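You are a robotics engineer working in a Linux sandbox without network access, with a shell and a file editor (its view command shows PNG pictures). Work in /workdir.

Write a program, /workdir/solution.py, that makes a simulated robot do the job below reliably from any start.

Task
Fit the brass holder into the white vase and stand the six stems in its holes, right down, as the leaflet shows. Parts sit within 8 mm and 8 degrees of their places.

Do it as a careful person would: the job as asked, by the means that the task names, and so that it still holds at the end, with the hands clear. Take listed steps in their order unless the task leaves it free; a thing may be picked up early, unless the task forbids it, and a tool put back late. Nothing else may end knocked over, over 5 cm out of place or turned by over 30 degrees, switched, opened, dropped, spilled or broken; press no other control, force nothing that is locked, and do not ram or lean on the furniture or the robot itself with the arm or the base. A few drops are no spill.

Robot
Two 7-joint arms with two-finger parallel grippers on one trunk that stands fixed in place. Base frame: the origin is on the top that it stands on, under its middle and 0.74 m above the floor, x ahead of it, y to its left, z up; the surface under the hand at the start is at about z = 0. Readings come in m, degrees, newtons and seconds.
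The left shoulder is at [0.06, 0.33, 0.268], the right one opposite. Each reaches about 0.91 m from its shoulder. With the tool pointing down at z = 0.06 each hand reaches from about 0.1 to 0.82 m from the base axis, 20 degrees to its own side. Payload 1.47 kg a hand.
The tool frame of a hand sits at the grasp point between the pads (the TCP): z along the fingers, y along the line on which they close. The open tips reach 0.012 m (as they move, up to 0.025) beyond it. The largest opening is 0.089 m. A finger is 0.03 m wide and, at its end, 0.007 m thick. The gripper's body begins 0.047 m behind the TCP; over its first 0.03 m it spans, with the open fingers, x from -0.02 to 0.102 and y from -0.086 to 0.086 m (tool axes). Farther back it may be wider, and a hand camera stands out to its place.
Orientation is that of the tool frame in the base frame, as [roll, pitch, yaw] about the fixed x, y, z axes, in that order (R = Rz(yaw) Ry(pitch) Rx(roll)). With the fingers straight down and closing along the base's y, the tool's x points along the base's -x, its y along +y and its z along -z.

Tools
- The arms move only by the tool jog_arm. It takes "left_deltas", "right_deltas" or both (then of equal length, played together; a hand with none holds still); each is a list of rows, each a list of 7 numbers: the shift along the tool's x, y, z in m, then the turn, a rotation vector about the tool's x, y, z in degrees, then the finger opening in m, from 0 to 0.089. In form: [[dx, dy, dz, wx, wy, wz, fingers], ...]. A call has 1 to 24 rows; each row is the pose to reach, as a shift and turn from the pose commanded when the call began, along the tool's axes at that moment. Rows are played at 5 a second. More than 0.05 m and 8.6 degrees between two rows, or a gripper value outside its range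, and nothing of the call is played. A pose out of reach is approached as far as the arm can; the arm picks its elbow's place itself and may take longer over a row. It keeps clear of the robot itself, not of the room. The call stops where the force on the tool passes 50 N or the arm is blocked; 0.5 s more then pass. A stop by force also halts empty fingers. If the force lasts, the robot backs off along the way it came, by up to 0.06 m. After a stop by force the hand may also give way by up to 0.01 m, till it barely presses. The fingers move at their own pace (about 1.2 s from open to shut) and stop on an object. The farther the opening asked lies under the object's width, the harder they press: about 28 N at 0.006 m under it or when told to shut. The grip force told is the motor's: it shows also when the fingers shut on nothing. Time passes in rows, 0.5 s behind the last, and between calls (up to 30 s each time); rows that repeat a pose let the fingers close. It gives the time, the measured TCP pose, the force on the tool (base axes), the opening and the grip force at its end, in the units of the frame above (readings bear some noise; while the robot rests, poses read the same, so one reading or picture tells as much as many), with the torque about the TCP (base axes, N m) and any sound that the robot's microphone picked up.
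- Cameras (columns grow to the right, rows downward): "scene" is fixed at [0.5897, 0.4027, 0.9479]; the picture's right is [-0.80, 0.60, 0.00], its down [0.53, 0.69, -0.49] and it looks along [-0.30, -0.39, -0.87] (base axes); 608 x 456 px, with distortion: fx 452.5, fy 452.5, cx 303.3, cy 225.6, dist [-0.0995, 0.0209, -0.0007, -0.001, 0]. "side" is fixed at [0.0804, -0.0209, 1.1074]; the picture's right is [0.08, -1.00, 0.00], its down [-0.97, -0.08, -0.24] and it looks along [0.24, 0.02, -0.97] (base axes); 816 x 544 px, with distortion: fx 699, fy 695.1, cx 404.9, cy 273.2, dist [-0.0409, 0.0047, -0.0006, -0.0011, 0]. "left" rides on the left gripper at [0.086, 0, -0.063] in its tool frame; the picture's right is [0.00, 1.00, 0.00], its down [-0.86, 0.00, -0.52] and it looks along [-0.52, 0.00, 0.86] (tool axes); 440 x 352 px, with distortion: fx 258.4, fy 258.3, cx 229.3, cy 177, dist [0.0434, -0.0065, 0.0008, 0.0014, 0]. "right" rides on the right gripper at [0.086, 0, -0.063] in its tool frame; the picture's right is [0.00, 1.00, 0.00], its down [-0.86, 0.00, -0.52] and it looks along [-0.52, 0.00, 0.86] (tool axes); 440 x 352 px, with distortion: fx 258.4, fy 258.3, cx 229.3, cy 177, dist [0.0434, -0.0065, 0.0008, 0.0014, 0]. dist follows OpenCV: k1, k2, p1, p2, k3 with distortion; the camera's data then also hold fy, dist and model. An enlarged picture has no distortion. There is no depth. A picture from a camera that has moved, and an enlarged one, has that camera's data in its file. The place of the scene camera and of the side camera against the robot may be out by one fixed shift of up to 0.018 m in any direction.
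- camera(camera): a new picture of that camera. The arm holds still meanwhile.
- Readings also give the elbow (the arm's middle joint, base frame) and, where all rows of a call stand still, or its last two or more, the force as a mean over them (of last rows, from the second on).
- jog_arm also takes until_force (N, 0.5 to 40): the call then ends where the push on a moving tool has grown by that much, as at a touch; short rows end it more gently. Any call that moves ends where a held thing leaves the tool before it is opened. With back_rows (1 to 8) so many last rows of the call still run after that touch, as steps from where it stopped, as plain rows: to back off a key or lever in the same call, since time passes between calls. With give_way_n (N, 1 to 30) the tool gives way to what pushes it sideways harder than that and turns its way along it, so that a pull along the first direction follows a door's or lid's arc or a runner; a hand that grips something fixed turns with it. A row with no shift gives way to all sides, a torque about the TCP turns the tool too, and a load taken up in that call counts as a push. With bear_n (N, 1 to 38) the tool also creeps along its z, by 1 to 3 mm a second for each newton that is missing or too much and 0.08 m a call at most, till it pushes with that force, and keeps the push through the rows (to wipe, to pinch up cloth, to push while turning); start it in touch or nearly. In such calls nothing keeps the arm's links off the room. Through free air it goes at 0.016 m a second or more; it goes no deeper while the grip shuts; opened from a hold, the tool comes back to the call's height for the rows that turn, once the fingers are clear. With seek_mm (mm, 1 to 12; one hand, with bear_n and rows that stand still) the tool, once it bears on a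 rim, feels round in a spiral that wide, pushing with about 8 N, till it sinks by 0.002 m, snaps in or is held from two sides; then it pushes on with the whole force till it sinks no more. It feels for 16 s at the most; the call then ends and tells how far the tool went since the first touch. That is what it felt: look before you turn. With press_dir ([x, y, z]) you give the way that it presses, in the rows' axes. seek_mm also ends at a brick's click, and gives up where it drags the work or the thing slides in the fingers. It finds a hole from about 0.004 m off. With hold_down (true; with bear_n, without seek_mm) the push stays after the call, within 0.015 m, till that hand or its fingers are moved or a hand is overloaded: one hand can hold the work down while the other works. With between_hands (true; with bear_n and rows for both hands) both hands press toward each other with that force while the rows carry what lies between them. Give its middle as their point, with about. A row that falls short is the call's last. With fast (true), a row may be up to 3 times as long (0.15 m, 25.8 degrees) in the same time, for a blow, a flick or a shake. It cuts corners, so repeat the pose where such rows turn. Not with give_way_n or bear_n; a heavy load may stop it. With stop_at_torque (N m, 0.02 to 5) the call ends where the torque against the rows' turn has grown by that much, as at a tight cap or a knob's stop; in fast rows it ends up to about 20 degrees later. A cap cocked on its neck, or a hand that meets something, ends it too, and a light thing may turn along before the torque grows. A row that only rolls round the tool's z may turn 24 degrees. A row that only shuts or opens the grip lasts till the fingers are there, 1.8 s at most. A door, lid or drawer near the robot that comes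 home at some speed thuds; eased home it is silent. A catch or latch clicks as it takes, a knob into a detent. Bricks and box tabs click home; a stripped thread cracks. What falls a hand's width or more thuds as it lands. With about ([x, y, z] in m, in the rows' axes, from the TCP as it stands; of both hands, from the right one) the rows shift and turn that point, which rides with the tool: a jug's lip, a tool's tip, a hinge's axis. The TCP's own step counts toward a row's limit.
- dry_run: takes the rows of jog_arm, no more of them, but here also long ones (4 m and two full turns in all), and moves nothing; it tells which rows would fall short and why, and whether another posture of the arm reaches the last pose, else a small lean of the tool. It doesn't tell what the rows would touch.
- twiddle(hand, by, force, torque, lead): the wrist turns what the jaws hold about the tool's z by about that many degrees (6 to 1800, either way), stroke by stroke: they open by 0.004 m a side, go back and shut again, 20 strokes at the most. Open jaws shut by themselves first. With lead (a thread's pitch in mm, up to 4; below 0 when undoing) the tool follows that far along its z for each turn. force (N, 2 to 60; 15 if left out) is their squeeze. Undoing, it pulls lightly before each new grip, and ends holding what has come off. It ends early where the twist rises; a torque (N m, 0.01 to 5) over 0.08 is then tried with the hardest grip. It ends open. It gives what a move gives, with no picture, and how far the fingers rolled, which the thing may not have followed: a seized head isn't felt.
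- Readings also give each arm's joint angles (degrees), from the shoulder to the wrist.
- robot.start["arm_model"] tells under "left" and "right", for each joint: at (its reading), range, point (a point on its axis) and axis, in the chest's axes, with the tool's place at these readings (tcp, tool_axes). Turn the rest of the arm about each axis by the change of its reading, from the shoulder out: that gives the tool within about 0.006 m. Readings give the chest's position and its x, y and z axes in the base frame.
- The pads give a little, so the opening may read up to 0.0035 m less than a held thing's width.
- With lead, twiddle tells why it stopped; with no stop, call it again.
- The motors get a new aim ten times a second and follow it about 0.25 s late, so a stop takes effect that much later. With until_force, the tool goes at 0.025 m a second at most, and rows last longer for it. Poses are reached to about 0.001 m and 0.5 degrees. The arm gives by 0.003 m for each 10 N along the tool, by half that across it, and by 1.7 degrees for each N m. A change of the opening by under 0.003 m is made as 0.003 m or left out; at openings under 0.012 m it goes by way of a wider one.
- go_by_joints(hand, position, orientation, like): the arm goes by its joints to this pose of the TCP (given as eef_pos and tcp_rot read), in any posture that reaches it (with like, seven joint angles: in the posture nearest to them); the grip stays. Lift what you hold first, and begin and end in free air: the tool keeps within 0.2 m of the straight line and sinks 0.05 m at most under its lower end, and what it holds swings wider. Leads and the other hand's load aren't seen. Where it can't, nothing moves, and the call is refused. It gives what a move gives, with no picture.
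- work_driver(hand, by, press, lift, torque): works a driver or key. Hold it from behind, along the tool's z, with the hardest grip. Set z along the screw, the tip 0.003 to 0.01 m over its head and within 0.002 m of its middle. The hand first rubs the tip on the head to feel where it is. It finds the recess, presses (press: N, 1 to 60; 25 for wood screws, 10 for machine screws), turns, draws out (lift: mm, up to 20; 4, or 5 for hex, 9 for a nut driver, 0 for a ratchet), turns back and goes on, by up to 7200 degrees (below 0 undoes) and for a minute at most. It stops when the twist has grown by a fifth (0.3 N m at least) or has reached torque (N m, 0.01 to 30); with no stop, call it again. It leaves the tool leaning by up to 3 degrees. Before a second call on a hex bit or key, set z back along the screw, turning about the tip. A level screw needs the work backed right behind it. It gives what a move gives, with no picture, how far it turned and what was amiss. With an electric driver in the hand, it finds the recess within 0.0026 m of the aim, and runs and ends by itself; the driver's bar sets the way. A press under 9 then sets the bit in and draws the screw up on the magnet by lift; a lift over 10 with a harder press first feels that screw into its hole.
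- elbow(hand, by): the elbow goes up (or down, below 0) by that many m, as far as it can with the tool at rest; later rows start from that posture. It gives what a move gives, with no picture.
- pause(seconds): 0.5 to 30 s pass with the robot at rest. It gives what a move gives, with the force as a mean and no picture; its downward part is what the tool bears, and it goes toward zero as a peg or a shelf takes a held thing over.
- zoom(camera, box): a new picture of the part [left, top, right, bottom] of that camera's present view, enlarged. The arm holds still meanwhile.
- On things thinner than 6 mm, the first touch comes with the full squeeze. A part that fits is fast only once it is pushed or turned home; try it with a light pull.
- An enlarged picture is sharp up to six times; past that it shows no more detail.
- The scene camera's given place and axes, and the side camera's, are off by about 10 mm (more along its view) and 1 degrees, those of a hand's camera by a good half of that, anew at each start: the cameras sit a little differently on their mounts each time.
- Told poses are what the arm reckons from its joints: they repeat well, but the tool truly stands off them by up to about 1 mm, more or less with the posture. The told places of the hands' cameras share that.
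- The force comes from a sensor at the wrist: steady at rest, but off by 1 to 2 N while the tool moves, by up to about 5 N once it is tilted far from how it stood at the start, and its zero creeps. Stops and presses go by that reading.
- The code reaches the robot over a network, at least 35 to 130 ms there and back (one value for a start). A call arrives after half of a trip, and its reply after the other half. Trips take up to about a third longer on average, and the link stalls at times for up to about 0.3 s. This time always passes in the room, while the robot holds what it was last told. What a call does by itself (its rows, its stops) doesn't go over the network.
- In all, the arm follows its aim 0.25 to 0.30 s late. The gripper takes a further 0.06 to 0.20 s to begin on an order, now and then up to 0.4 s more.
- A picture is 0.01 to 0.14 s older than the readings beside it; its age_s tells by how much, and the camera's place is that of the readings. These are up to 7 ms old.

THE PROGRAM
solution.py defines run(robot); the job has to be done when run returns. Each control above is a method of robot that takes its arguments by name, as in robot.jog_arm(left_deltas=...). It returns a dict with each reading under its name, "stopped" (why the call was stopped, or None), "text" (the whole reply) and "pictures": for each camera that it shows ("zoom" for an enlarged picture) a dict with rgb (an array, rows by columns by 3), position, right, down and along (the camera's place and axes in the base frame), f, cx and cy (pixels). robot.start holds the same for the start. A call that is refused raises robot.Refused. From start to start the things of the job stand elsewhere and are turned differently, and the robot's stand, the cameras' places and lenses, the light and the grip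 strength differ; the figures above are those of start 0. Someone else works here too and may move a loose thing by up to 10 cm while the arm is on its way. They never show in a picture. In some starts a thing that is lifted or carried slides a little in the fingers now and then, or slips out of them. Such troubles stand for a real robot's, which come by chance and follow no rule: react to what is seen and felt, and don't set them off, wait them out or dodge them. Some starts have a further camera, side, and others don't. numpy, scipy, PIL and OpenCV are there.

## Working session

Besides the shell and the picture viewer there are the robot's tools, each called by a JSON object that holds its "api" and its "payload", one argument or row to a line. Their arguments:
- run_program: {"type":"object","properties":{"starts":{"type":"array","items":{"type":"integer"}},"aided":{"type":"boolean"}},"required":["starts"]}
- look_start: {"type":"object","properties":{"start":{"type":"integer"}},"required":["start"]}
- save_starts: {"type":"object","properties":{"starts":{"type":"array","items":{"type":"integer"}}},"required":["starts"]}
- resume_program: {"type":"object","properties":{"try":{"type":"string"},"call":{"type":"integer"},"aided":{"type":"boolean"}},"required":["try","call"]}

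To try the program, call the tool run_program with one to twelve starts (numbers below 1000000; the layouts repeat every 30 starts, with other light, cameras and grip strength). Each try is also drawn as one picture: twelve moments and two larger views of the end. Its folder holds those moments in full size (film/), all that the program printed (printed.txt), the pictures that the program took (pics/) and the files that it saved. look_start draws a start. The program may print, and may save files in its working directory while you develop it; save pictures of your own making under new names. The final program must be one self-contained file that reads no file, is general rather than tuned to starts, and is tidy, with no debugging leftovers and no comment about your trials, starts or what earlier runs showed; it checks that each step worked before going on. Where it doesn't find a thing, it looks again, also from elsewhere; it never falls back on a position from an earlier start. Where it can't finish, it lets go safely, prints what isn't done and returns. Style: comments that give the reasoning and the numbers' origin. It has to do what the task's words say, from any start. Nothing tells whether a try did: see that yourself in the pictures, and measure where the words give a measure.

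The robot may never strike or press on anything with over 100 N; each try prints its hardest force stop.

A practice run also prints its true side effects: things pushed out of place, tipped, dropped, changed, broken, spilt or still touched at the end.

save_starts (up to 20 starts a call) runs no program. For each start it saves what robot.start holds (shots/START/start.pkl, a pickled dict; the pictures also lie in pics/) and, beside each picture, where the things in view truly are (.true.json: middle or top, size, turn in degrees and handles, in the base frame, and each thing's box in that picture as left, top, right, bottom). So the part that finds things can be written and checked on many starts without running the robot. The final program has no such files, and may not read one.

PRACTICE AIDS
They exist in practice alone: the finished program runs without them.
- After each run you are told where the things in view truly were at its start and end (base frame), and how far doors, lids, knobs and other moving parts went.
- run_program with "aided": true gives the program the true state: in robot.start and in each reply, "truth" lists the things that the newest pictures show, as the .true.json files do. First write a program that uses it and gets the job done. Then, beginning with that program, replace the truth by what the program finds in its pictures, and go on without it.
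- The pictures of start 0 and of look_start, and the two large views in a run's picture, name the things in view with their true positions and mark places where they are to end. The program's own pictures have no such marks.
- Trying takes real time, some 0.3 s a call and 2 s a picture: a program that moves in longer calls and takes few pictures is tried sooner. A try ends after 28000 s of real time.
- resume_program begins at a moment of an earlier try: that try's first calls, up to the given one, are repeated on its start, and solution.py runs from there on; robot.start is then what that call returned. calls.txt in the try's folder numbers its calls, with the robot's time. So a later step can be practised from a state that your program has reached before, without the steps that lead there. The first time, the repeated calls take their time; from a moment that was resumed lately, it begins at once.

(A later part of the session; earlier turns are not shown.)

{"api": "run_program", "payload": {
  "starts": [241,242,243,244,245,246,247,248,249,250,251,252]
}}

```text
start 241: the program ran to its end; ended at 266 s after 190 calls; force stops 0; side effects: none; picture: runs/046_start241/film.png
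truly, at the start (base frame, m): white vase middle [0.436, -0.191, 0.043], turned -1.0 degrees; brass stem holder middle [0.333, -0.547, 0.032], turned 30.0 degrees; yellow drumstick flower middle [0.283, 0.337, 0.036], turned -77.0 degrees; long eucalyptus sprig middle [0.329, 0.28, 0.036], turned -77.0 degrees; short eucalyptus sprig middle [0.315, 0.195, 0.036], turned -77.0 degrees; yellow drumstick flower middle [0.33, 0.132, 0.036], turned -77.0 degrees; long eucalyptus sprig middle [0.358, -0.319, 0.036], turned -97.0 degrees; short eucalyptus sprig middle [0.315, -0.399, 0.036], turned -97.0 degrees; vase parts board middle [0.337, 0.246, 0.02], turned -77.0 degrees; vase leaflet middle [0.644, -0.128, 0.133], turned -90.0 degrees; vase fittings board middle [0.346, -0.418, 0.02], turned -97.0 degrees
truly, at the end (base frame, m): white vase middle [0.437, -0.19, 0.043], turned -1.0 degrees; brass stem holder middle [0.437, -0.19, 0.076], turned -1.0 degrees; yellow drumstick flower middle [0.498, -0.191, 0.156], turned -170.0 degrees; long eucalyptus sprig middle [0.464, -0.191, 0.193], turned 163.0 degrees; short eucalyptus sprig middle [0.341, -0.192, 0.147], turned -167.0 degrees; yellow drumstick flower middle [0.376, -0.189, 0.156], turned -123.0 degrees; long eucalyptus sprig middle [0.409, -0.185, 0.193], turned 9.0 degrees; short eucalyptus sprig middle [0.533, -0.192, 0.147], turned -17.0 degrees; vase fittings board middle [0.346, -0.418, 0.02], turned -97.0 degrees
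The holder is in the vase and the six stems stand in it.

start 242: the program ran to its end; ended at 275 s after 207 calls; force stops 0; side effects: none; picture: runs/046_start242/film.png
truly, at the start (base frame, m): white vase middle [0.425, -0.174, 0.043], turned 172.0 degrees; brass stem holder middle [0.305, -0.555, 0.031], turned 130.0 degrees; yellow drumstick flower middle [0.288, 0.278, 0.036], turned -80.0 degrees; long eucalyptus sprig middle [0.331, 0.22, 0.036], turned -80.0 degrees; short eucalyptus sprig middle [0.313, 0.135, 0.036], turned -80.0 degrees; yellow drumstick flower middle [0.325, 0.071, 0.036], turned -80.0 degrees; long eucalyptus sprig middle [0.347, -0.314, 0.036], turned -91.0 degrees; short eucalyptus sprig middle [0.313, -0.398, 0.036], turned -91.0 degrees; vase parts board middle [0.337, 0.185, 0.02], turned -80.0 degrees; vase leaflet middle [0.645, -0.139, 0.133], turned -90.0 degrees; vase fittings board middle [0.345, -0.414, 0.02], turned -91.0 degrees
truly, at the end (base frame, m): white vase middle [0.424, -0.174, 0.043], turned 172.0 degrees; brass stem holder middle [0.425, -0.175, 0.076], turned 172.0 degrees; yellow drumstick flower middle [0.485, -0.185, 0.156], turned 160.0 degrees; long eucalyptus sprig middle [0.452, -0.182, 0.193], turned 160.0 degrees; short eucalyptus sprig middle [0.33, -0.162, 0.147], turned -141.0 degrees; yellow drumstick flower middle [0.364, -0.165, 0.156], turned 175.0 degrees; long eucalyptus sprig middle [0.397, -0.173, 0.193], turned 165.0 degrees; short eucalyptus sprig middle [0.52, -0.188, 0.147], turned -17.0 degrees; vase fittings board middle [0.345, -0.414, 0.02], turned -91.0 degrees
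The holder is in the vase and the six stems stand in it.

start 243: the program ran to its end; ended at 256 s after 190 calls; force stops 0; side effects: none; picture: runs/046_start243/film.png
truly, at the start (base frame, m): white vase middle [0.375, -0.073, 0.043], turned -41.0 degrees; brass stem holder middle [0.346, -0.469, 0.032], turned 151.0 degrees; yellow drumstick flower middle [0.281, 0.344, 0.036], turned -85.0 degrees; long eucalyptus sprig middle [0.319, 0.282, 0.036], turned -85.0 degrees; short eucalyptus sprig middle [0.293, 0.199, 0.036], turned -85.0 degrees; yellow drumstick flower middle [0.299, 0.135, 0.036], turned -85.0 degrees; long eucalyptus sprig middle [0.345, -0.292, 0.036], turned -100.0 degrees; short eucalyptus sprig middle [0.298, -0.37, 0.036], turned -100.0 degrees; vase leaflet middle [0.634, -0.105, 0.133], turned -94.0 degrees; vase parts board middle [0.322, 0.247, 0.02], turned -85.0 degrees; vase fittings board middle [0.328, -0.391, 0.02], turned -100.0 degrees
truly, at the end (base frame, m): white vase middle [0.374, -0.073, 0.043], turned -41.0 degrees; brass stem holder middle [0.375, -0.073, 0.076], turned 139.0 degrees; yellow drumstick flower middle [0.328, -0.034, 0.156], turned 140.0 degrees; long eucalyptus sprig middle [0.352, -0.057, 0.193], turned 137.0 degrees; short eucalyptus sprig middle [0.303, -0.009, 0.147], turned 135.0 degrees; yellow drumstick flower middle [0.42, -0.114, 0.156], turned 137.0 degrees; long eucalyptus sprig middle [0.397, -0.09, 0.193], turned -7.0 degrees; short eucalyptus sprig middle [0.447, -0.136, 0.147], turned -35.0 degrees; vase fittings board middle [0.328, -0.391, 0.02], turned -100.0 degrees
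The holder is in the vase and the six stems stand in it.

start 244: the program ran to its end; ended at 259 s after 196 calls; force stops 0; side effects: none; picture: runs/046_start244/film.png
truly, at the start (base frame, m): white vase middle [0.349, -0.07, 0.043], turned 128.0 degrees; brass stem holder middle [0.322, -0.521, 0.032], turned 13.0 degrees; yellow drumstick flower middle [0.296, 0.328, 0.036], turned -87.0 degrees; long eucalyptus sprig middle [0.331, 0.265, 0.036], turned -87.0 degrees; short eucalyptus sprig middle [0.303, 0.184, 0.036], turned -87.0 degrees; yellow drumstick flower middle [0.307, 0.119, 0.036], turned -87.0 degrees; long eucalyptus sprig middle [0.319, -0.336, 0.036], turned -77.0 degrees; short eucalyptus sprig middle [0.307, -0.427, 0.036], turned -77.0 degrees; vase parts board middle [0.333, 0.23, 0.02], turned -87.0 degrees; vase leaflet middle [0.631, -0.061, 0.133], turned -90.0 degrees; vase fittings board middle [0.343, -0.434, 0.02], turned -77.0 degrees
truly, at the end (base frame, m): white vase middle [0.348, -0.07, 0.043], turned 128.0 degrees; brass stem holder middle [0.347, -0.07, 0.076], turned 128.0 degrees; yellow drumstick flower middle [0.312, -0.019, 0.156], turned 123.0 degrees; long eucalyptus sprig middle [0.333, -0.046, 0.193], turned 124.0 degrees; short eucalyptus sprig middle [0.288, 0.006, 0.147], turned 114.0 degrees; yellow drumstick flower middle [0.387, -0.116, 0.156], turned 115.0 degrees; long eucalyptus sprig middle [0.36, -0.095, 0.193], turned 2.0 degrees; short eucalyptus sprig middle [0.408, -0.144, 0.147], turned -35.0 degrees; vase fittings board middle [0.343, -0.434, 0.02], turned -77.0 degrees
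The holder is in the vase and the six stems stand in it.

start 245: the program ran to its end; ended at 281 s after 194 calls; force stops 0; side effects: none; picture: runs/046_start245/film.png
truly, at the start (base frame, m): white vase middle [0.326, -0.085, 0.043], turned 165.0 degrees; brass stem holder middle [0.317, -0.489, 0.032], turned -22.0 degrees; yellow drumstick flower middle [0.288, 0.353, 0.036], turned -88.0 degrees; long eucalyptus sprig middle [0.322, 0.289, 0.036], turned -88.0 degrees; short eucalyptus sprig middle [0.292, 0.208, 0.036], turned -88.0 degrees; yellow drumstick flower middle [0.294, 0.143, 0.036], turned -88.0 degrees; long eucalyptus sprig middle [0.34, -0.28, 0.036], turned -87.0 degrees; short eucalyptus sprig middle [0.312, -0.366, 0.036], turned -87.0 degrees; vase parts board middle [0.324, 0.254, 0.02], turned -88.0 degrees; vase leaflet middle [0.596, 0.008, 0.133], turned -90.0 degrees; vase fittings board middle [0.346, -0.38, 0.02], turned -87.0 degrees
truly, at the end (base frame, m): white vase middle [0.325, -0.085, 0.043], turned 165.0 degrees; brass stem holder middle [0.326, -0.085, 0.076], turned -15.0 degrees; yellow drumstick flower middle [0.267, -0.07, 0.156], turned -124.0 degrees; long eucalyptus sprig middle [0.352, -0.095, 0.193], turned 144.0 degrees; short eucalyptus sprig middle [0.419, -0.109, 0.147], turned 159.0 degrees; yellow drumstick flower middle [0.385, -0.101, 0.156], turned 132.0 degrees; long eucalyptus sprig middle [0.3, -0.074, 0.193], turned 177.0 degrees; short eucalyptus sprig middle [0.233, -0.06, 0.147], turned 144.0 degrees; vase fittings board middle [0.346, -0.379, 0.02], turned -87.0 degrees
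The holder is in the vase and the six stems stand in it.

start 246: the program ran to its end; ended at 272 s after 201 calls; force stops 0; side effects: none; picture: runs/046_start246/film.png
truly, at the start (base frame, m): white vase middle [0.356, -0.166, 0.043], turned -28.0 degrees; brass stem holder middle [0.302, -0.532, 0.032], turned 154.0 degrees; yellow drumstick flower middle [0.347, 0.343, 0.036], turned -92.0 degrees; long eucalyptus sprig middle [0.377, 0.277, 0.036], turned -92.0 degrees; short eucalyptus sprig middle [0.342, 0.198, 0.036], turned -92.0 degrees; yellow drumstick flower middle [0.34, 0.133, 0.036], turned -92.0 degrees; long eucalyptus sprig middle [0.331, -0.326, 0.036], turned -84.0 degrees; short eucalyptus sprig middle [0.308, -0.414, 0.036], turned -84.0 degrees; vase leaflet middle [0.631, -0.168, 0.133], turned -93.0 degrees; vase parts board middle [0.376, 0.242, 0.02], turned -92.0 degrees; vase fittings board middle [0.342, -0.425, 0.02], turned -84.0 degrees
truly, at the end (base frame, m): white vase middle [0.356, -0.167, 0.043], turned -28.0 degrees; brass stem holder middle [0.355, -0.166, 0.076], turned 152.0 degrees; yellow drumstick flower middle [0.302, -0.137, 0.156], turned 143.0 degrees; long eucalyptus sprig middle [0.329, -0.157, 0.193], turned 144.0 degrees; short eucalyptus sprig middle [0.271, -0.12, 0.147], turned 154.0 degrees; yellow drumstick flower middle [0.408, -0.198, 0.156], turned 139.0 degrees; long eucalyptus sprig middle [0.378, -0.183, 0.193], turned -19.0 degrees; short eucalyptus sprig middle [0.44, -0.211, 0.147], turned -46.0 degrees; vase fittings board middle [0.342, -0.425, 0.02], turned -84.0 degrees
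The holder is in the vase and the six stems stand in it.

start 247: the program ran to its end; ended at 264 s after 193 calls; force stops 0; side effects: none; picture: runs/046_start247/film.png
truly, at the start (base frame, m): white vase middle [0.312, -0.105, 0.043], turned 86.0 degrees; brass stem holder middle [0.298, -0.526, 0.032], turned -115.0 degrees; yellow drumstick flower middle [0.286, 0.34, 0.036], turned -78.0 degrees; long eucalyptus sprig middle [0.331, 0.284, 0.036], turned -78.0 degrees; short eucalyptus sprig middle [0.316, 0.199, 0.036], turned -78.0 degrees; yellow drumstick flower middle [0.33, 0.135, 0.036], turned -78.0 degrees; long eucalyptus sprig middle [0.366, -0.317, 0.036], turned -106.0 degrees; short eucalyptus sprig middle [0.311, -0.39, 0.036], turned -106.0 degrees; vase leaflet middle [0.651, -0.104, 0.133], turned -90.0 degrees; vase parts board middle [0.339, 0.25, 0.02], turned -78.0 degrees; vase fittings board middle [0.338, -0.414, 0.02], turned -106.0 degrees
truly, at the end (base frame, m): white vase middle [0.312, -0.104, 0.043], turned 86.0 degrees; brass stem holder middle [0.312, -0.104, 0.076], turned -94.0 degrees; yellow drumstick flower middle [0.316, -0.043, 0.156], turned 99.0 degrees; long eucalyptus sprig middle [0.317, -0.077, 0.193], turned 119.0 degrees; short eucalyptus sprig middle [0.318, -0.008, 0.147], turned 101.0 degrees; yellow drumstick flower middle [0.308, -0.165, 0.156], turned 76.0 degrees; long eucalyptus sprig middle [0.307, -0.132, 0.193], turned -107.0 degrees; short eucalyptus sprig middle [0.305, -0.2, 0.147], turned 75.0 degrees; vase fittings board middle [0.338, -0.414, 0.02], turned -106.0 degrees
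The holder is in the vase and the six stems stand in it.

start 248: the program ran to its end; ended at 267 s after 197 calls; force stops 0; side effects: none; picture: runs/046_start248/film.png
truly, at the start (base frame, m): white vase middle [0.429, -0.111, 0.043], turned -161.0 degrees; brass stem holder middle [0.322, -0.478, 0.032], turned 9.0 degrees; yellow drumstick flower middle [0.254, 0.269, 0.036], turned -80.0 degrees; long eucalyptus sprig middle [0.298, 0.211, 0.036], turned -80.0 degrees; short eucalyptus sprig middle [0.28, 0.126, 0.036], turned -80.0 degrees; yellow drumstick flower middle [0.292, 0.063, 0.036], turned -80.0 degrees; long eucalyptus sprig middle [0.333, -0.294, 0.036], turned -81.0 degrees; short eucalyptus sprig middle [0.314, -0.383, 0.036], turned -81.0 degrees; vase parts board middle [0.304, 0.177, 0.02], turned -80.0 degrees; vase leaflet middle [0.646, -0.147, 0.133], turned -88.0 degrees; vase fittings board middle [0.349, -0.393, 0.02], turned -81.0 degrees
truly, at the end (base frame, m): white vase middle [0.43, -0.11, 0.043], turned -161.0 degrees; brass stem holder middle [0.43, -0.11, 0.076], turned 18.0 degrees; yellow drumstick flower middle [0.488, -0.093, 0.156], turned 151.0 degrees; long eucalyptus sprig middle [0.456, -0.102, 0.193], turned 177.0 degrees; short eucalyptus sprig middle [0.521, -0.08, 0.147], turned -172.0 degrees; yellow drumstick flower middle [0.372, -0.129, 0.156], turned -156.0 degrees; long eucalyptus sprig middle [0.403, -0.118, 0.193], turned 32.0 degrees; short eucalyptus sprig middle [0.339, -0.141, 0.147], turned -156.0 degrees; vase fittings board middle [0.349, -0.393, 0.02], turned -81.0 degrees
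The holder is in the vase and the six stems stand in it.

start 249: the program ran to its end; ended at 276 s after 197 calls; force stops 0; side effects: none; picture: runs/046_start249/film.png
truly, at the start (base frame, m): white vase middle [0.448, -0.147, 0.043], turned 58.0 degrees; brass stem holder middle [0.353, -0.563, 0.03], turned -142.0 degrees; yellow drumstick flower middle [0.28, 0.286, 0.036], turned -91.0 degrees; long eucalyptus sprig middle [0.311, 0.22, 0.036], turned -91.0 degrees; short eucalyptus sprig middle [0.277, 0.141, 0.036], turned -91.0 degrees; yellow drumstick flower middle [0.276, 0.076, 0.036], turned -91.0 degrees; long eucalyptus sprig middle [0.317, -0.316, 0.036], turned -86.0 degrees; short eucalyptus sprig middle [0.29, -0.403, 0.036], turned -86.0 degrees; vase parts board middle [0.311, 0.185, 0.02], turned -91.0 degrees; vase leaflet middle [0.637, -0.063, 0.133], turned -91.0 degrees; vase fittings board middle [0.323, -0.416, 0.02], turned -86.0 degrees
truly, at the end (base frame, m): white vase middle [0.449, -0.148, 0.043], turned 58.0 degrees; brass stem holder middle [0.449, -0.149, 0.076], turned 58.0 degrees; yellow drumstick flower middle [0.417, -0.201, 0.156], turned -124.0 degrees; long eucalyptus sprig middle [0.433, -0.171, 0.193], turned -106.0 degrees; short eucalyptus sprig middle [0.399, -0.23, 0.147], turned 58.0 degrees; yellow drumstick flower middle [0.481, -0.097, 0.156], turned -118.0 degrees; long eucalyptus sprig middle [0.463, -0.125, 0.193], turned -135.0 degrees; short eucalyptus sprig middle [0.501, -0.068, 0.147], turned -140.0 degrees; vase fittings board middle [0.323, -0.416, 0.02], turned -86.0 degrees
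The holder is in the vase and the six stems stand in it.

start 250: the program ran to its end; ended at 264 s after 193 calls; force stops 0; side effects: none; picture: runs/046_start250/film.png
truly, at the start (base frame, m): white vase middle [0.354, -0.25, 0.043], turned 166.0 degrees; brass stem holder middle [0.401, -0.572, 0.032], turned -41.0 degrees; yellow drumstick flower middle [0.246, 0.232, 0.036], turned -71.0 degrees; long eucalyptus sprig middle [0.298, 0.181, 0.036], turned -71.0 degrees; short eucalyptus sprig middle [0.293, 0.095, 0.036], turned -71.0 degrees; yellow drumstick flower middle [0.315, 0.033, 0.036], turned -71.0 degrees; long eucalyptus sprig middle [0.365, -0.38, 0.036], turned -103.0 degrees; short eucalyptus sprig middle [0.315, -0.456, 0.036], turned -103.0 degrees; vase parts board middle [0.31, 0.148, 0.02], turned -71.0 degrees; vase fittings board middle [0.344, -0.478, 0.02], turned -103.0 degrees; vase leaflet middle [0.64, -0.253, 0.133], turned -91.0 degrees
truly, at the end (base frame, m): white vase middle [0.353, -0.25, 0.043], turned 166.0 degrees; brass stem holder middle [0.353, -0.25, 0.076], turned -14.0 degrees; yellow drumstick flower middle [0.293, -0.236, 0.156], turned -160.0 degrees; long eucalyptus sprig middle [0.38, -0.254, 0.193], turned 169.0 degrees; short eucalyptus sprig middle [0.26, -0.226, 0.147], turned 167.0 degrees; yellow drumstick flower middle [0.412, -0.265, 0.156], turned 164.0 degrees; long eucalyptus sprig middle [0.325, -0.246, 0.193], turned 168.0 degrees; short eucalyptus sprig middle [0.446, -0.274, 0.147], turned -177.0 degrees; vase fittings board middle [0.344, -0.478, 0.02], turned -103.0 degrees
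The holder is in the vase and the six stems stand in it.

start 251: the program ran to its end; ended at 272 s after 201 calls; force stops 0; side effects: none; picture: runs/046_start251/film.png
truly, at the start (base frame, m): white vase middle [0.304, -0.024, 0.043], turned -165.0 degrees; brass stem holder middle [0.359, -0.524, 0.032], turned 74.0 degrees; yellow drumstick flower middle [0.294, 0.32, 0.036], turned -81.0 degrees; long eucalyptus sprig middle [0.336, 0.261, 0.036], turned -81.0 degrees; short eucalyptus sprig middle [0.317, 0.177, 0.036], turned -81.0 degrees; yellow drumstick flower middle [0.327, 0.113, 0.036], turned -81.0 degrees; long eucalyptus sprig middle [0.328, -0.286, 0.036], turned -87.0 degrees; short eucalyptus sprig middle [0.301, -0.373, 0.036], turned -87.0 degrees; vase parts board middle [0.342, 0.227, 0.02], turned -81.0 degrees; vase leaflet middle [0.64, -0.051, 0.133], turned -92.0 degrees; vase fittings board middle [0.334, -0.386, 0.02], turned -87.0 degrees
truly, at the end (base frame, m): white vase middle [0.305, -0.023, 0.043], turned -165.0 degrees; brass stem holder middle [0.306, -0.023, 0.076], turned 15.0 degrees; yellow drumstick flower middle [0.365, -0.006, 0.156], turned -180.0 degrees; long eucalyptus sprig middle [0.332, -0.013, 0.193], turned 178.0 degrees; short eucalyptus sprig middle [0.398, 0.003, 0.147], turned 155.0 degrees; yellow drumstick flower middle [0.247, -0.038, 0.156], turned -152.0 degrees; long eucalyptus sprig middle [0.278, -0.026, 0.193], turned 32.0 degrees; short eucalyptus sprig middle [0.213, -0.049, 0.147], turned 35.0 degrees; vase fittings board middle [0.334, -0.386, 0.02], turned -87.0 degrees
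The holder is in the vase and the six stems stand in it.

start 252: the program ran to its end; ended at 270 s after 192 calls; force stops 0; side effects: none; picture: runs/046_start252/film.png
truly, at the start (base frame, m): white vase middle [0.432, -0.052, 0.043], turned 154.0 degrees; brass stem holder middle [0.316, -0.478, 0.032], turned -74.0 degrees; yellow drumstick flower middle [0.297, 0.317, 0.036], turned -88.0 degrees; long eucalyptus sprig middle [0.331, 0.253, 0.036], turned -88.0 degrees; short eucalyptus sprig middle [0.302, 0.172, 0.036], turned -88.0 degrees; yellow drumstick flower middle [0.305, 0.107, 0.036], turned -88.0 degrees; long eucalyptus sprig middle [0.355, -0.272, 0.036], turned -108.0 degrees; short eucalyptus sprig middle [0.298, -0.343, 0.036], turned -108.0 degrees; vase leaflet middle [0.645, -0.091, 0.133], turned -89.0 degrees; vase parts board middle [0.333, 0.218, 0.02], turned -88.0 degrees; vase fittings board middle [0.325, -0.367, 0.02], turned -108.0 degrees
truly, at the end (base frame, m): white vase middle [0.43, -0.052, 0.043], turned 154.0 degrees; brass stem holder middle [0.431, -0.051, 0.076], turned -26.0 degrees; yellow drumstick flower middle [0.376, -0.024, 0.156], turned 145.0 degrees; long eucalyptus sprig middle [0.404, -0.043, 0.193], turned 160.0 degrees; short eucalyptus sprig middle [0.345, -0.009, 0.147], turned 117.0 degrees; yellow drumstick flower middle [0.485, -0.08, 0.156], turned 142.0 degrees; long eucalyptus sprig middle [0.455, -0.064, 0.193], turned 18.0 degrees; short eucalyptus sprig middle [0.517, -0.093, 0.147], turned -41.0 degrees; vase fittings board middle [0.325, -0.367, 0.02], turned -108.0 degrees
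The holder is in the vase and the six stems stand in it.
```

{"api": "run_program", "payload": {
  "starts": [413,527,638,749,856,961,2075,3182,40294,51307,623418,734529]
}}

```text
start 413: the program ran to its end; ended at 269 s after 194 calls; force stops 0; side effects: none; picture: runs/047_start413/film.png
truly, at the start (base frame, m): white vase middle [0.401, -0.144, 0.043], turned -9.0 degrees; brass stem holder middle [0.328, -0.561, 0.032], turned 20.0 degrees; yellow drumstick flower middle [0.289, 0.282, 0.036], turned -85.0 degrees; long eucalyptus sprig middle [0.327, 0.22, 0.036], turned -85.0 degrees; short eucalyptus sprig middle [0.301, 0.137, 0.036], turned -85.0 degrees; yellow drumstick flower middle [0.306, 0.072, 0.036], turned -85.0 degrees; long eucalyptus sprig middle [0.356, -0.33, 0.036], turned -89.0 degrees; short eucalyptus sprig middle [0.326, -0.415, 0.036], turned -89.0 degrees; vase parts board middle [0.33, 0.185, 0.02], turned -85.0 degrees; vase fittings board middle [0.359, -0.43, 0.02], turned -89.0 degrees; vase leaflet middle [0.646, -0.057, 0.133], turned -92.0 degrees
truly, at the end (base frame, m): white vase middle [0.402, -0.143, 0.043], turned -9.0 degrees; brass stem holder middle [0.402, -0.143, 0.076], turned -8.0 degrees; yellow drumstick flower middle [0.463, -0.153, 0.156], turned 159.0 degrees; long eucalyptus sprig middle [0.375, -0.14, 0.193], turned -152.0 degrees; short eucalyptus sprig middle [0.307, -0.129, 0.147], turned 174.0 degrees; yellow drumstick flower middle [0.342, -0.134, 0.156], turned 178.0 degrees; long eucalyptus sprig middle [0.43, -0.144, 0.193], turned 7.0 degrees; short eucalyptus sprig middle [0.497, -0.159, 0.147], turned -1.0 degrees; vase fittings board middle [0.359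, -0.43, 0.02], turned -89.0 degrees
The holder is in the vase and the six stems stand in it.

start 527: the program ran to its end; ended at 260 s after 187 calls; force stops 0; side effects: none; picture: runs/047_start527/film.png
truly, at the start (base frame, m): white vase middle [0.348, -0.081, 0.043], turned -19.0 degrees; brass stem holder middle [0.337, -0.507, 0.032], turned 28.0 degrees; yellow drumstick flower middle [0.286, 0.27, 0.036], turned -73.0 degrees; long eucalyptus sprig middle [0.336, 0.217, 0.036], turned -73.0 degrees; short eucalyptus sprig middle [0.328, 0.131, 0.036], turned -73.0 degrees; yellow drumstick flower middle [0.347, 0.069, 0.036], turned -73.0 degrees; long eucalyptus sprig middle [0.364, -0.311, 0.036], turned -91.0 degrees; short eucalyptus sprig middle [0.33, -0.395, 0.036], turned -91.0 degrees; vase leaflet middle [0.649, -0.093, 0.133], turned -90.0 degrees; vase parts board middle [0.346, 0.184, 0.02], turned -73.0 degrees; vase fittings board middle [0.363, -0.411, 0.02], turned -91.0 degrees
truly, at the end (base frame, m): white vase middle [0.349, -0.08, 0.043], turned -19.0 degrees; brass stem holder middle [0.348, -0.08, 0.076], turned -19.0 degrees; yellow drumstick flower middle [0.406, -0.099, 0.156], turned 125.0 degrees; long eucalyptus sprig middle [0.322, -0.072, 0.193], turned 165.0 degrees; short eucalyptus sprig middle [0.257, -0.05, 0.147], turned 147.0 degrees; yellow drumstick flower middle [0.29, -0.062, 0.156], turned 165.0 degrees; long eucalyptus sprig middle [0.374, -0.089, 0.193], turned 179.0 degrees; short eucalyptus sprig middle [0.439, -0.11, 0.147], turned -33.0 degrees; vase fittings board middle [0.363, -0.411, 0.02], turned -91.0 degrees
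The holder is in the vase and the six stems stand in it.

start 638: the program ran to its end; ended at 302 s after 214 calls; force stops 0; side effects: none; picture: runs/047_start638/film.png
truly, at the start (base frame, m): white vase middle [0.429, -0.111, 0.043], turned -161.0 degrees; brass stem holder middle [0.321, -0.478, 0.032], turned 9.0 degrees; yellow drumstick flower middle [0.254, 0.269, 0.036], turned -80.0 degrees; long eucalyptus sprig middle [0.298, 0.211, 0.036], turned -80.0 degrees; short eucalyptus sprig middle [0.28, 0.126, 0.036], turned -80.0 degrees; yellow drumstick flower middle [0.292, 0.062, 0.036], turned -80.0 degrees; long eucalyptus sprig middle [0.333, -0.294, 0.036], turned -81.0 degrees; short eucalyptus sprig middle [0.314, -0.383, 0.036], turned -81.0 degrees; vase parts board middle [0.304, 0.176, 0.02], turned -80.0 degrees; vase leaflet middle [0.646, -0.148, 0.133], turned -88.0 degrees; vase fittings board middle [0.349, -0.393, 0.02], turned -81.0 degrees
truly, at the end (base frame, m): white vase middle [0.43, -0.11, 0.043], turned -162.0 degrees; brass stem holder middle [0.431, -0.109, 0.076], turned 18.0 degrees; yellow drumstick flower middle [0.488, -0.089, 0.156], turned -175.0 degrees; long eucalyptus sprig middle [0.457, -0.1, 0.193], turned 165.0 degrees; short eucalyptus sprig middle [0.522, -0.08, 0.147], turned -161.0 degrees; yellow drumstick flower middle [0.373, -0.128, 0.156], turned -136.0 degrees; long eucalyptus sprig middle [0.405, -0.12, 0.193], turned 4.0 degrees; short eucalyptus sprig middle [0.339, -0.139, 0.147], turned 43.0 degrees; vase fittings board middle [0.349, -0.393, 0.02], turned -81.0 degrees
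Trouble: what the right hand held has slipped out.
The holder is in the vase and the six stems stand in it.

start 749: the program ran to its end; ended at 268 s after 194 calls; force stops 0; side effects: none; picture: runs/047_start749/film.png
truly, at the start (base frame, m): white vase middle [0.426, -0.17, 0.043], turned -148.0 degrees; brass stem holder middle [0.387, -0.472, 0.032], turned 168.0 degrees; yellow drumstick flower middle [0.242, 0.29, 0.036], turned -69.0 degrees; long eucalyptus sprig middle [0.296, 0.241, 0.036], turned -69.0 degrees; short eucalyptus sprig middle [0.295, 0.154, 0.036], turned -69.0 degrees; yellow drumstick flower middle [0.318, 0.094, 0.036], turned -69.0 degrees; long eucalyptus sprig middle [0.315, -0.303, 0.036], turned -91.0 degrees; short eucalyptus sprig middle [0.281, -0.387, 0.036], turned -91.0 degrees; vase parts board middle [0.309, 0.208, 0.02], turned -69.0 degrees; vase leaflet middle [0.631, -0.164, 0.133], turned -90.0 degrees; vase fittings board middle [0.314, -0.403, 0.02], turned -91.0 degrees
truly, at the end (base frame, m): white vase middle [0.426, -0.17, 0.043], turned -148.0 degrees; brass stem holder middle [0.426, -0.171, 0.076], turned -148.0 degrees; yellow drumstick flower middle [0.374, -0.203, 0.156], turned -147.0 degrees; long eucalyptus sprig middle [0.405, -0.19, 0.193], turned -113.0 degrees; short eucalyptus sprig middle [0.345, -0.223, 0.147], turned -154.0 degrees; yellow drumstick flower middle [0.478, -0.139, 0.156], turned 178.0 degrees; long eucalyptus sprig middle [0.451, -0.159, 0.193], turned 21.0 degrees; short eucalyptus sprig middle [0.507, -0.12, 0.147], turned -129.0 degrees; vase fittings board middle [0.314, -0.403, 0.02], turned -91.0 degrees
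The holder is in the vase and the six stems stand in it.

start 856: the program ran to its end; ended at 285 s after 198 calls; force stops 0; side effects: none; picture: runs/047_start856/film.png
truly, at the start (base frame, m): white vase middle [0.362, -0.097, 0.043], turned -2.0 degrees; brass stem holder middle [0.337, -0.576, 0.03], turned 46.0 degrees; yellow drumstick flower middle [0.306, 0.265, 0.036], turned -81.0 degrees; long eucalyptus sprig middle [0.348, 0.206, 0.036], turned -81.0 degrees; short eucalyptus sprig middle [0.328, 0.122, 0.036], turned -81.0 degrees; yellow drumstick flower middle [0.338, 0.058, 0.036], turned -81.0 degrees; long eucalyptus sprig middle [0.354, -0.323, 0.036], turned -84.0 degrees; short eucalyptus sprig middle [0.331, -0.411, 0.036], turned -84.0 degrees; vase parts board middle [0.354, 0.171, 0.02], turned -81.0 degrees; vase fittings board middle [0.365, -0.422, 0.02], turned -84.0 degrees; vase leaflet middle [0.644, -0.084, 0.133], turned -89.0 degrees
truly, at the end (base frame, m): white vase middle [0.36, -0.098, 0.043], turned -1.0 degrees; brass stem holder middle [0.361, -0.098, 0.076], turned 178.0 degrees; yellow drumstick flower middle [0.422, -0.101, 0.156], turned -174.0 degrees; long eucalyptus sprig middle [0.388, -0.104, 0.193], turned 153.0 degrees; short eucalyptus sprig middle [0.457, -0.101, 0.147], turned 164.0 degrees; yellow drumstick flower middle [0.3, -0.096, 0.156], turned -132.0 degrees; long eucalyptus sprig middle [0.333, -0.097, 0.193], turned -162.0 degrees; short eucalyptus sprig middle [0.265, -0.097, 0.147], turned 156.0 degrees; vase fittings board middle [0.365, -0.422, 0.02], turned -84.0 degrees
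The holder is in the vase and the six stems stand in it.

start 961: the program ran to its end; ended at 265 s after 192 calls; force stops 0; side effects: none; picture: runs/047_start961/film.png
truly, at the start (base frame, m): white vase middle [0.436, -0.191, 0.043], turned -1.0 degrees; brass stem holder middle [0.333, -0.547, 0.032], turned 30.0 degrees; yellow drumstick flower middle [0.283, 0.337, 0.036], turned -77.0 degrees; long eucalyptus sprig middle [0.329, 0.28, 0.036], turned -77.0 degrees; short eucalyptus sprig middle [0.315, 0.195, 0.036], turned -77.0 degrees; yellow drumstick flower middle [0.33, 0.132, 0.036], turned -77.0 degrees; long eucalyptus sprig middle [0.358, -0.319, 0.036], turned -97.0 degrees; short eucalyptus sprig middle [0.315, -0.399, 0.036], turned -97.0 degrees; vase leaflet middle [0.644, -0.128, 0.133], turned -90.0 degrees; vase parts board middle [0.337, 0.246, 0.02], turned -77.0 degrees; vase fittings board middle [0.346, -0.418, 0.02], turned -97.0 degrees
truly, at the end (base frame, m): white vase middle [0.438, -0.19, 0.043], turned -1.0 degrees; brass stem holder middle [0.438, -0.189, 0.076], turned -1.0 degrees; yellow drumstick flower middle [0.499, -0.189, 0.156], turned 166.0 degrees; long eucalyptus sprig middle [0.466, -0.189, 0.193], turned 164.0 degrees; short eucalyptus sprig middle [0.342, -0.189, 0.147], turned -167.0 degrees; yellow drumstick flower middle [0.377, -0.187, 0.156], turned -130.0 degrees; long eucalyptus sprig middle [0.41, -0.188, 0.193], turned 17.0 degrees; short eucalyptus sprig middle [0.534, -0.19, 0.147], turned -16.0 degrees; vase fittings board middle [0.346, -0.418, 0.02], turned -97.0 degrees
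The holder is in the vase and the six stems stand in it.

start 2075: the program ran to its end; ended at 273 s after 197 calls; force stops 0; side effects: none; picture: runs/047_start2075/film.png
truly, at the start (base frame, m): white vase middle [0.326, -0.085, 0.043], turned 165.0 degrees; brass stem holder middle [0.317, -0.489, 0.032], turned -22.0 degrees; yellow drumstick flower middle [0.288, 0.353, 0.036], turned -88.0 degrees; long eucalyptus sprig middle [0.322, 0.289, 0.036], turned -88.0 degrees; short eucalyptus sprig middle [0.292, 0.208, 0.036], turned -88.0 degrees; yellow drumstick flower middle [0.294, 0.143, 0.036], turned -88.0 degrees; long eucalyptus sprig middle [0.34, -0.28, 0.036], turned -87.0 degrees; short eucalyptus sprig middle [0.312, -0.366, 0.036], turned -87.0 degrees; vase leaflet middle [0.596, 0.008, 0.133], turned -90.0 degrees; vase parts board middle [0.324, 0.254, 0.02], turned -88.0 degrees; vase fittings board middle [0.346, -0.38, 0.02], turned -87.0 degrees
truly, at the end (base frame, m): white vase middle [0.327, -0.085, 0.043], turned 165.0 degrees; brass stem holder middle [0.327, -0.085, 0.076], turned 165.0 degrees; yellow drumstick flower middle [0.386, -0.101, 0.156], turned 166.0 degrees; long eucalyptus sprig middle [0.3, -0.078, 0.193], turned -161.0 degrees; short eucalyptus sprig middle [0.42, -0.109, 0.147], turned 147.0 degrees; yellow drumstick flower middle [0.268, -0.07, 0.156], turned 163.0 degrees; long eucalyptus sprig middle [0.354, -0.09, 0.193], turned -175.0 degrees; short eucalyptus sprig middle [0.234, -0.061, 0.147], turned 150.0 degrees; vase fittings board middle [0.346, -0.38, 0.02], turned -87.0 degrees
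The holder is in the vase and the six stems stand in it.

start 3182: the program ran to its end; ended at 287 s after 200 calls; force stops 0; side effects: none; picture: runs/047_start3182/film.png
truly, at the start (base frame, m): white vase middle [0.425, -0.174, 0.043], turned 172.0 degrees; brass stem holder middle [0.305, -0.555, 0.031], turned 130.0 degrees; yellow drumstick flower middle [0.288, 0.278, 0.036], turned -80.0 degrees; long eucalyptus sprig middle [0.331, 0.22, 0.036], turned -80.0 degrees; short eucalyptus sprig middle [0.313, 0.135, 0.036], turned -80.0 degrees; yellow drumstick flower middle [0.325, 0.071, 0.036], turned -80.0 degrees; long eucalyptus sprig middle [0.347, -0.314, 0.036], turned -91.0 degrees; short eucalyptus sprig middle [0.313, -0.398, 0.036], turned -91.0 degrees; vase fittings board middle [0.345, -0.414, 0.02], turned -91.0 degrees; vase leaflet middle [0.645, -0.139, 0.133], turned -90.0 degrees; vase parts board middle [0.337, 0.185, 0.02], turned -80.0 degrees
truly, at the end (base frame, m): white vase middle [0.424, -0.174, 0.043], turned 172.0 degrees; brass stem holder middle [0.425, -0.174, 0.076], turned 172.0 degrees; yellow drumstick flower middle [0.485, -0.182, 0.156], turned 172.0 degrees; long eucalyptus sprig middle [0.452, -0.176, 0.193], turned 157.0 degrees; short eucalyptus sprig middle [0.33, -0.161, 0.147], turned -141.0 degrees; yellow drumstick flower middle [0.365, -0.165, 0.156], turned 174.0 degrees; long eucalyptus sprig middle [0.397, -0.17, 0.193], turned 159.0 degrees; short eucalyptus sprig middle [0.52, -0.188, 0.147], turned -25.0 degrees; vase fittings board middle [0.345, -0.414, 0.02], turned -91.0 degrees
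The holder is in the vase and the six stems stand in it.

start 40294: the program ran to its end; ended at 269 s after 190 calls; force stops 0; side effects: none; picture: runs/047_start40294/film.png
truly, at the start (base frame, m): white vase middle [0.349, -0.07, 0.043], turned 128.0 degrees; brass stem holder middle [0.322, -0.521, 0.032], turned 13.0 degrees; yellow drumstick flower middle [0.296, 0.328, 0.036], turned -87.0 degrees; long eucalyptus sprig middle [0.331, 0.265, 0.036], turned -87.0 degrees; short eucalyptus sprig middle [0.303, 0.184, 0.036], turned -87.0 degrees; yellow drumstick flower middle [0.307, 0.119, 0.036], turned -87.0 degrees; long eucalyptus sprig middle [0.319, -0.336, 0.036], turned -77.0 degrees; short eucalyptus sprig middle [0.307, -0.427, 0.036], turned -77.0 degrees; vase parts board middle [0.333, 0.23, 0.02], turned -87.0 degrees; vase leaflet middle [0.631, -0.061, 0.133], turned -90.0 degrees
truly, at the end (base frame, m): white vase middle [0.348, -0.07, 0.043], turned 128.0 degrees; brass stem holder middle [0.348, -0.07, 0.076], turned 127.0 degrees; yellow drumstick flower middle [0.311, -0.022, 0.156], turned 130.0 degrees; long eucalyptus sprig middle [0.332, -0.048, 0.193], turned 127.0 degrees; short eucalyptus sprig middle [0.29, 0.006, 0.147], turned 120.0 degrees; yellow drumstick flower middle [0.385, -0.119, 0.156], turned 127.0 degrees; long eucalyptus sprig middle [0.363, -0.093, 0.193], turned -4.0 degrees; short eucalyptus sprig middle [0.406, -0.147, 0.147], turned -35.0 degrees; vase fittings board middle [0.343, -0.434, 0.02], turned -77.0 degrees
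The holder is in the vase and the six stems stand in it.

start 51307: the program ran to its end; ended at 304 s after 225 calls; force stops 0; side effects: none; picture: runs/047_start51307/film.png
truly, at the start (base frame, m): white vase middle [0.312, -0.105, 0.043], turned 86.0 degrees; brass stem holder middle [0.298, -0.526, 0.032], turned -115.0 degrees; yellow drumstick flower middle [0.286, 0.34, 0.036], turned -78.0 degrees; long eucalyptus sprig middle [0.331, 0.284, 0.036], turned -78.0 degrees; short eucalyptus sprig middle [0.316, 0.199, 0.036], turned -78.0 degrees; yellow drumstick flower middle [0.33, 0.135, 0.036], turned -78.0 degrees; long eucalyptus sprig middle [0.366, -0.317, 0.036], turned -106.0 degrees; short eucalyptus sprig middle [0.311, -0.39, 0.036], turned -106.0 degrees; vase leaflet middle [0.651, -0.104, 0.133], turned -90.0 degrees; vase parts board middle [0.339, 0.25, 0.02], turned -78.0 degrees; vase fittings board middle [0.338, -0.414, 0.02], turned -106.0 degrees
truly, at the end (base frame, m): white vase middle [0.311, -0.103, 0.043], turned 86.0 degrees; brass stem holder middle [0.311, -0.104, 0.076], turned -94.0 degrees; yellow drumstick flower middle [0.316, -0.043, 0.156], turned -85.0 degrees; long eucalyptus sprig middle [0.312, -0.076, 0.193], turned -106.0 degrees; short eucalyptus sprig middle [0.319, -0.008, 0.147], turned 98.0 degrees; yellow drumstick flower middle [0.305, -0.165, 0.156], turned 98.0 degrees; long eucalyptus sprig middle [0.306, -0.131, 0.193], turned -105.0 degrees; short eucalyptus sprig middle [0.306, -0.2, 0.147], turned 92.0 degrees; vase fittings board middle [0.338, -0.414, 0.02], turned -106.0 degrees
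Trouble: what the right hand held has slipped out.
The holder is in the vase and the six stems stand in it.

start 623418: the program ran to its end; ended at 260 s after 195 calls; force stops 0; side effects: none; picture: runs/047_start623418/film.png
truly, at the start (base frame, m): white vase middle [0.339, -0.128, 0.043], turned -115.0 degrees; brass stem holder middle [0.305, -0.54, 0.032], turned 116.0 degrees; yellow drumstick flower middle [0.246, 0.286, 0.036], turned -75.0 degrees; long eucalyptus sprig middle [0.294, 0.231, 0.036], turned -75.0 degrees; short eucalyptus sprig middle [0.282, 0.145, 0.036], turned -75.0 degrees; yellow drumstick flower middle [0.299, 0.082, 0.036], turned -75.0 degrees; long eucalyptus sprig middle [0.334, -0.313, 0.036], turned -80.0 degrees; short eucalyptus sprig middle [0.317, -0.403, 0.036], turned -80.0 degrees; vase parts board middle [0.303, 0.197, 0.02], turned -75.0 degrees; vase leaflet middle [0.643, -0.11, 0.133], turned -90.0 degrees; vase fittings board middle [0.352, -0.412, 0.02], turned -80.0 degrees
truly, at the end (base frame, m): white vase middle [0.339, -0.126, 0.043], turned -115.0 degrees; brass stem holder middle [0.339, -0.127, 0.076], turned 65.0 degrees; yellow drumstick flower middle [0.365, -0.072, 0.156], turned -122.0 degrees; long eucalyptus sprig middle [0.331, -0.154, 0.193], turned -108.0 degrees; short eucalyptus sprig middle [0.381, -0.041, 0.147], turned -154.0 degrees; yellow drumstick flower middle [0.31, -0.181, 0.156], turned 74.0 degrees; long eucalyptus sprig middle [0.348, -0.101, 0.193], turned 67.0 degrees; short eucalyptus sprig middle [0.298, -0.214, 0.147], turned 46.0 degrees; vase fittings board middle [0.352, -0.412, 0.02], turned -80.0 degrees
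The holder is in the vase and the six stems stand in it.

start 734529: the program ran to its end; ended at 279 s after 205 calls; force stops 0; side effects: none; picture: runs/047_start734529/film.png
truly, at the start (base frame, m): white vase middle [0.448, -0.147, 0.043], turned 58.0 degrees; brass stem holder middle [0.353, -0.563, 0.03], turned -142.0 degrees; yellow drumstick flower middle [0.28, 0.286, 0.036], turned -91.0 degrees; long eucalyptus sprig middle [0.311, 0.22, 0.036], turned -91.0 degrees; short eucalyptus sprig middle [0.277, 0.141, 0.036], turned -91.0 degrees; yellow drumstick flower middle [0.276, 0.076, 0.036], turned -91.0 degrees; long eucalyptus sprig middle [0.317, -0.316, 0.036], turned -86.0 degrees; short eucalyptus sprig middle [0.29, -0.403, 0.036], turned -86.0 degrees; vase fittings board middle [0.323, -0.416, 0.02], turned -86.0 degrees; vase parts board middle [0.311, 0.185, 0.02], turned -91.0 degrees; vase leaflet middle [0.637, -0.063, 0.133], turned -91.0 degrees
truly, at the end (base frame, m): white vase middle [0.449, -0.149, 0.043], turned 58.0 degrees; brass stem holder middle [0.448, -0.149, 0.076], turned 58.0 degrees; yellow drumstick flower middle [0.417, -0.201, 0.156], turned -119.0 degrees; long eucalyptus sprig middle [0.435, -0.174, 0.193], turned -125.0 degrees; short eucalyptus sprig middle [0.397, -0.23, 0.147], turned 61.0 degrees; yellow drumstick flower middle [0.48, -0.097, 0.156], turned -120.0 degrees; long eucalyptus sprig middle [0.465, -0.127, 0.193], turned -151.0 degrees; short eucalyptus sprig middle [0.5, -0.068, 0.147], turned -139.0 degrees; vase fittings board middle [0.323, -0.416, 0.02], turned -86.0 degrees
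The holder is in the vase and the six stems stand in it.
```

```bash
cd /workdir; cmp solution.py tmp/final_v2.py && echo "solution is final_v2"; n=0; for d in runs/*; do if [ -f $d/solution.py ] && cmp -s $d/solution.py solution.py; then n=$((n+1)); grep -H -E "Trouble|Not done" $d/printed.txt; fi; done; echo "tries of this file: $n"; echo ---; grep -l "Not done" runs/*/printed.txt; echo ---; for d in runs/*; do grep -q -E "six stems stand|Not done" $d/printed.txt 2>/dev/null || echo -n "$d "; done; echo
```

```text
solution is final_v2
runs/042_start205/printed.txt:Trouble: what the right hand held has slipped out.
runs/042_start207/printed.txt:Trouble: the holder is not between the fingers.
runs/042_start208/printed.txt:Trouble: what the right hand held has slipped out.
runs/042_start208/printed.txt:Trouble: the holder had fallen on its side.
runs/042_start208/printed.txt:Trouble: the holder is not between the fingers.
runs/042_start210/printed.txt:Trouble: what the right hand held has slipped out.
runs/042_start214/printed.txt:Trouble: the holder is not between the fingers.
runs/042_start223/printed.txt:Trouble: the holder is not between the fingers.
runs/043_start215/printed.txt:Trouble: what the right hand held has slipped out.
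runs/043_start217/printed.txt:Trouble: what the right hand held has slipped out.
runs/043_start217/printed.txt:Trouble: the long stem's foot is not where it should be in the hand.
runs/043_start218/printed.txt:Trouble: the holder is not between the fingers.
runs/043_start224/printed.txt:Trouble: the holder is not between the fingers.
runs/043_start226/printed.txt:Trouble: the holder is not between the fingers.
runs/043_start228/printed.txt:Trouble: the vase is not where it was.
runs/045_start230/printed.txt:Trouble: the left arm has no free way.
runs/047_start51307/printed.txt:Trouble: what the right hand held has slipped out.
runs/047_start638/printed.txt:Trouble: what the right hand held has slipped out.
tries of this file: 60
---
runs/015_start101/printed.txt
runs/017_start114/printed.txt
runs/020_start142/printed.txt
runs/021_start147/printed.txt
runs/021_start149/printed.txt
runs/030_start199/printed.txt
runs/031_start199/printed.txt
---
runs/002_start1 runs/004_start0 runs/005_start3 runs/006_start0 runs/007_start0 runs/008_start1 runs/009_start32 runs/009_start37 runs/009_start41 runs/010_start62 runs/010_start64 runs/010_start65 runs/010_start66 runs/010_start68 runs/010_start69 runs/011_start70 runs/011_start71 runs/011_start72 runs/011_start73 runs/011_start74 runs/011_start75 runs/011_start76 runs/011_start77 runs/011_start78 runs/011_start79 runs/011_start80 runs/011_start81 runs/012_start3 runs/013_start3 runs/022_start300 runs/022_start301 runs/022_start302 runs/022_start303 runs/022_start304 runs/022_start305 runs/022_start306 runs/022_start307 runs/022_start308 runs/022_start309 runs/023_start300 runs/023_start304 runs/023_start308 runs/023_start309 runs/024_start301 runs/024_start302 runs/024_start310 runs/024_start311 runs/024_start312 runs/024_start313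 runs/024_start314 runs/024_start315 runs/024_start316 runs/024_start317 runs/025_start302 runs/025_start311 runs/025_start313 runs/025_start314 runs/025_start315 runs/025_start316 runs/026_start316 runs/026_start318 runs/026_start319 runs/026_start320 runs/026_start321 runs/026_start322 runs/026_start323 runs/026_start324 
```

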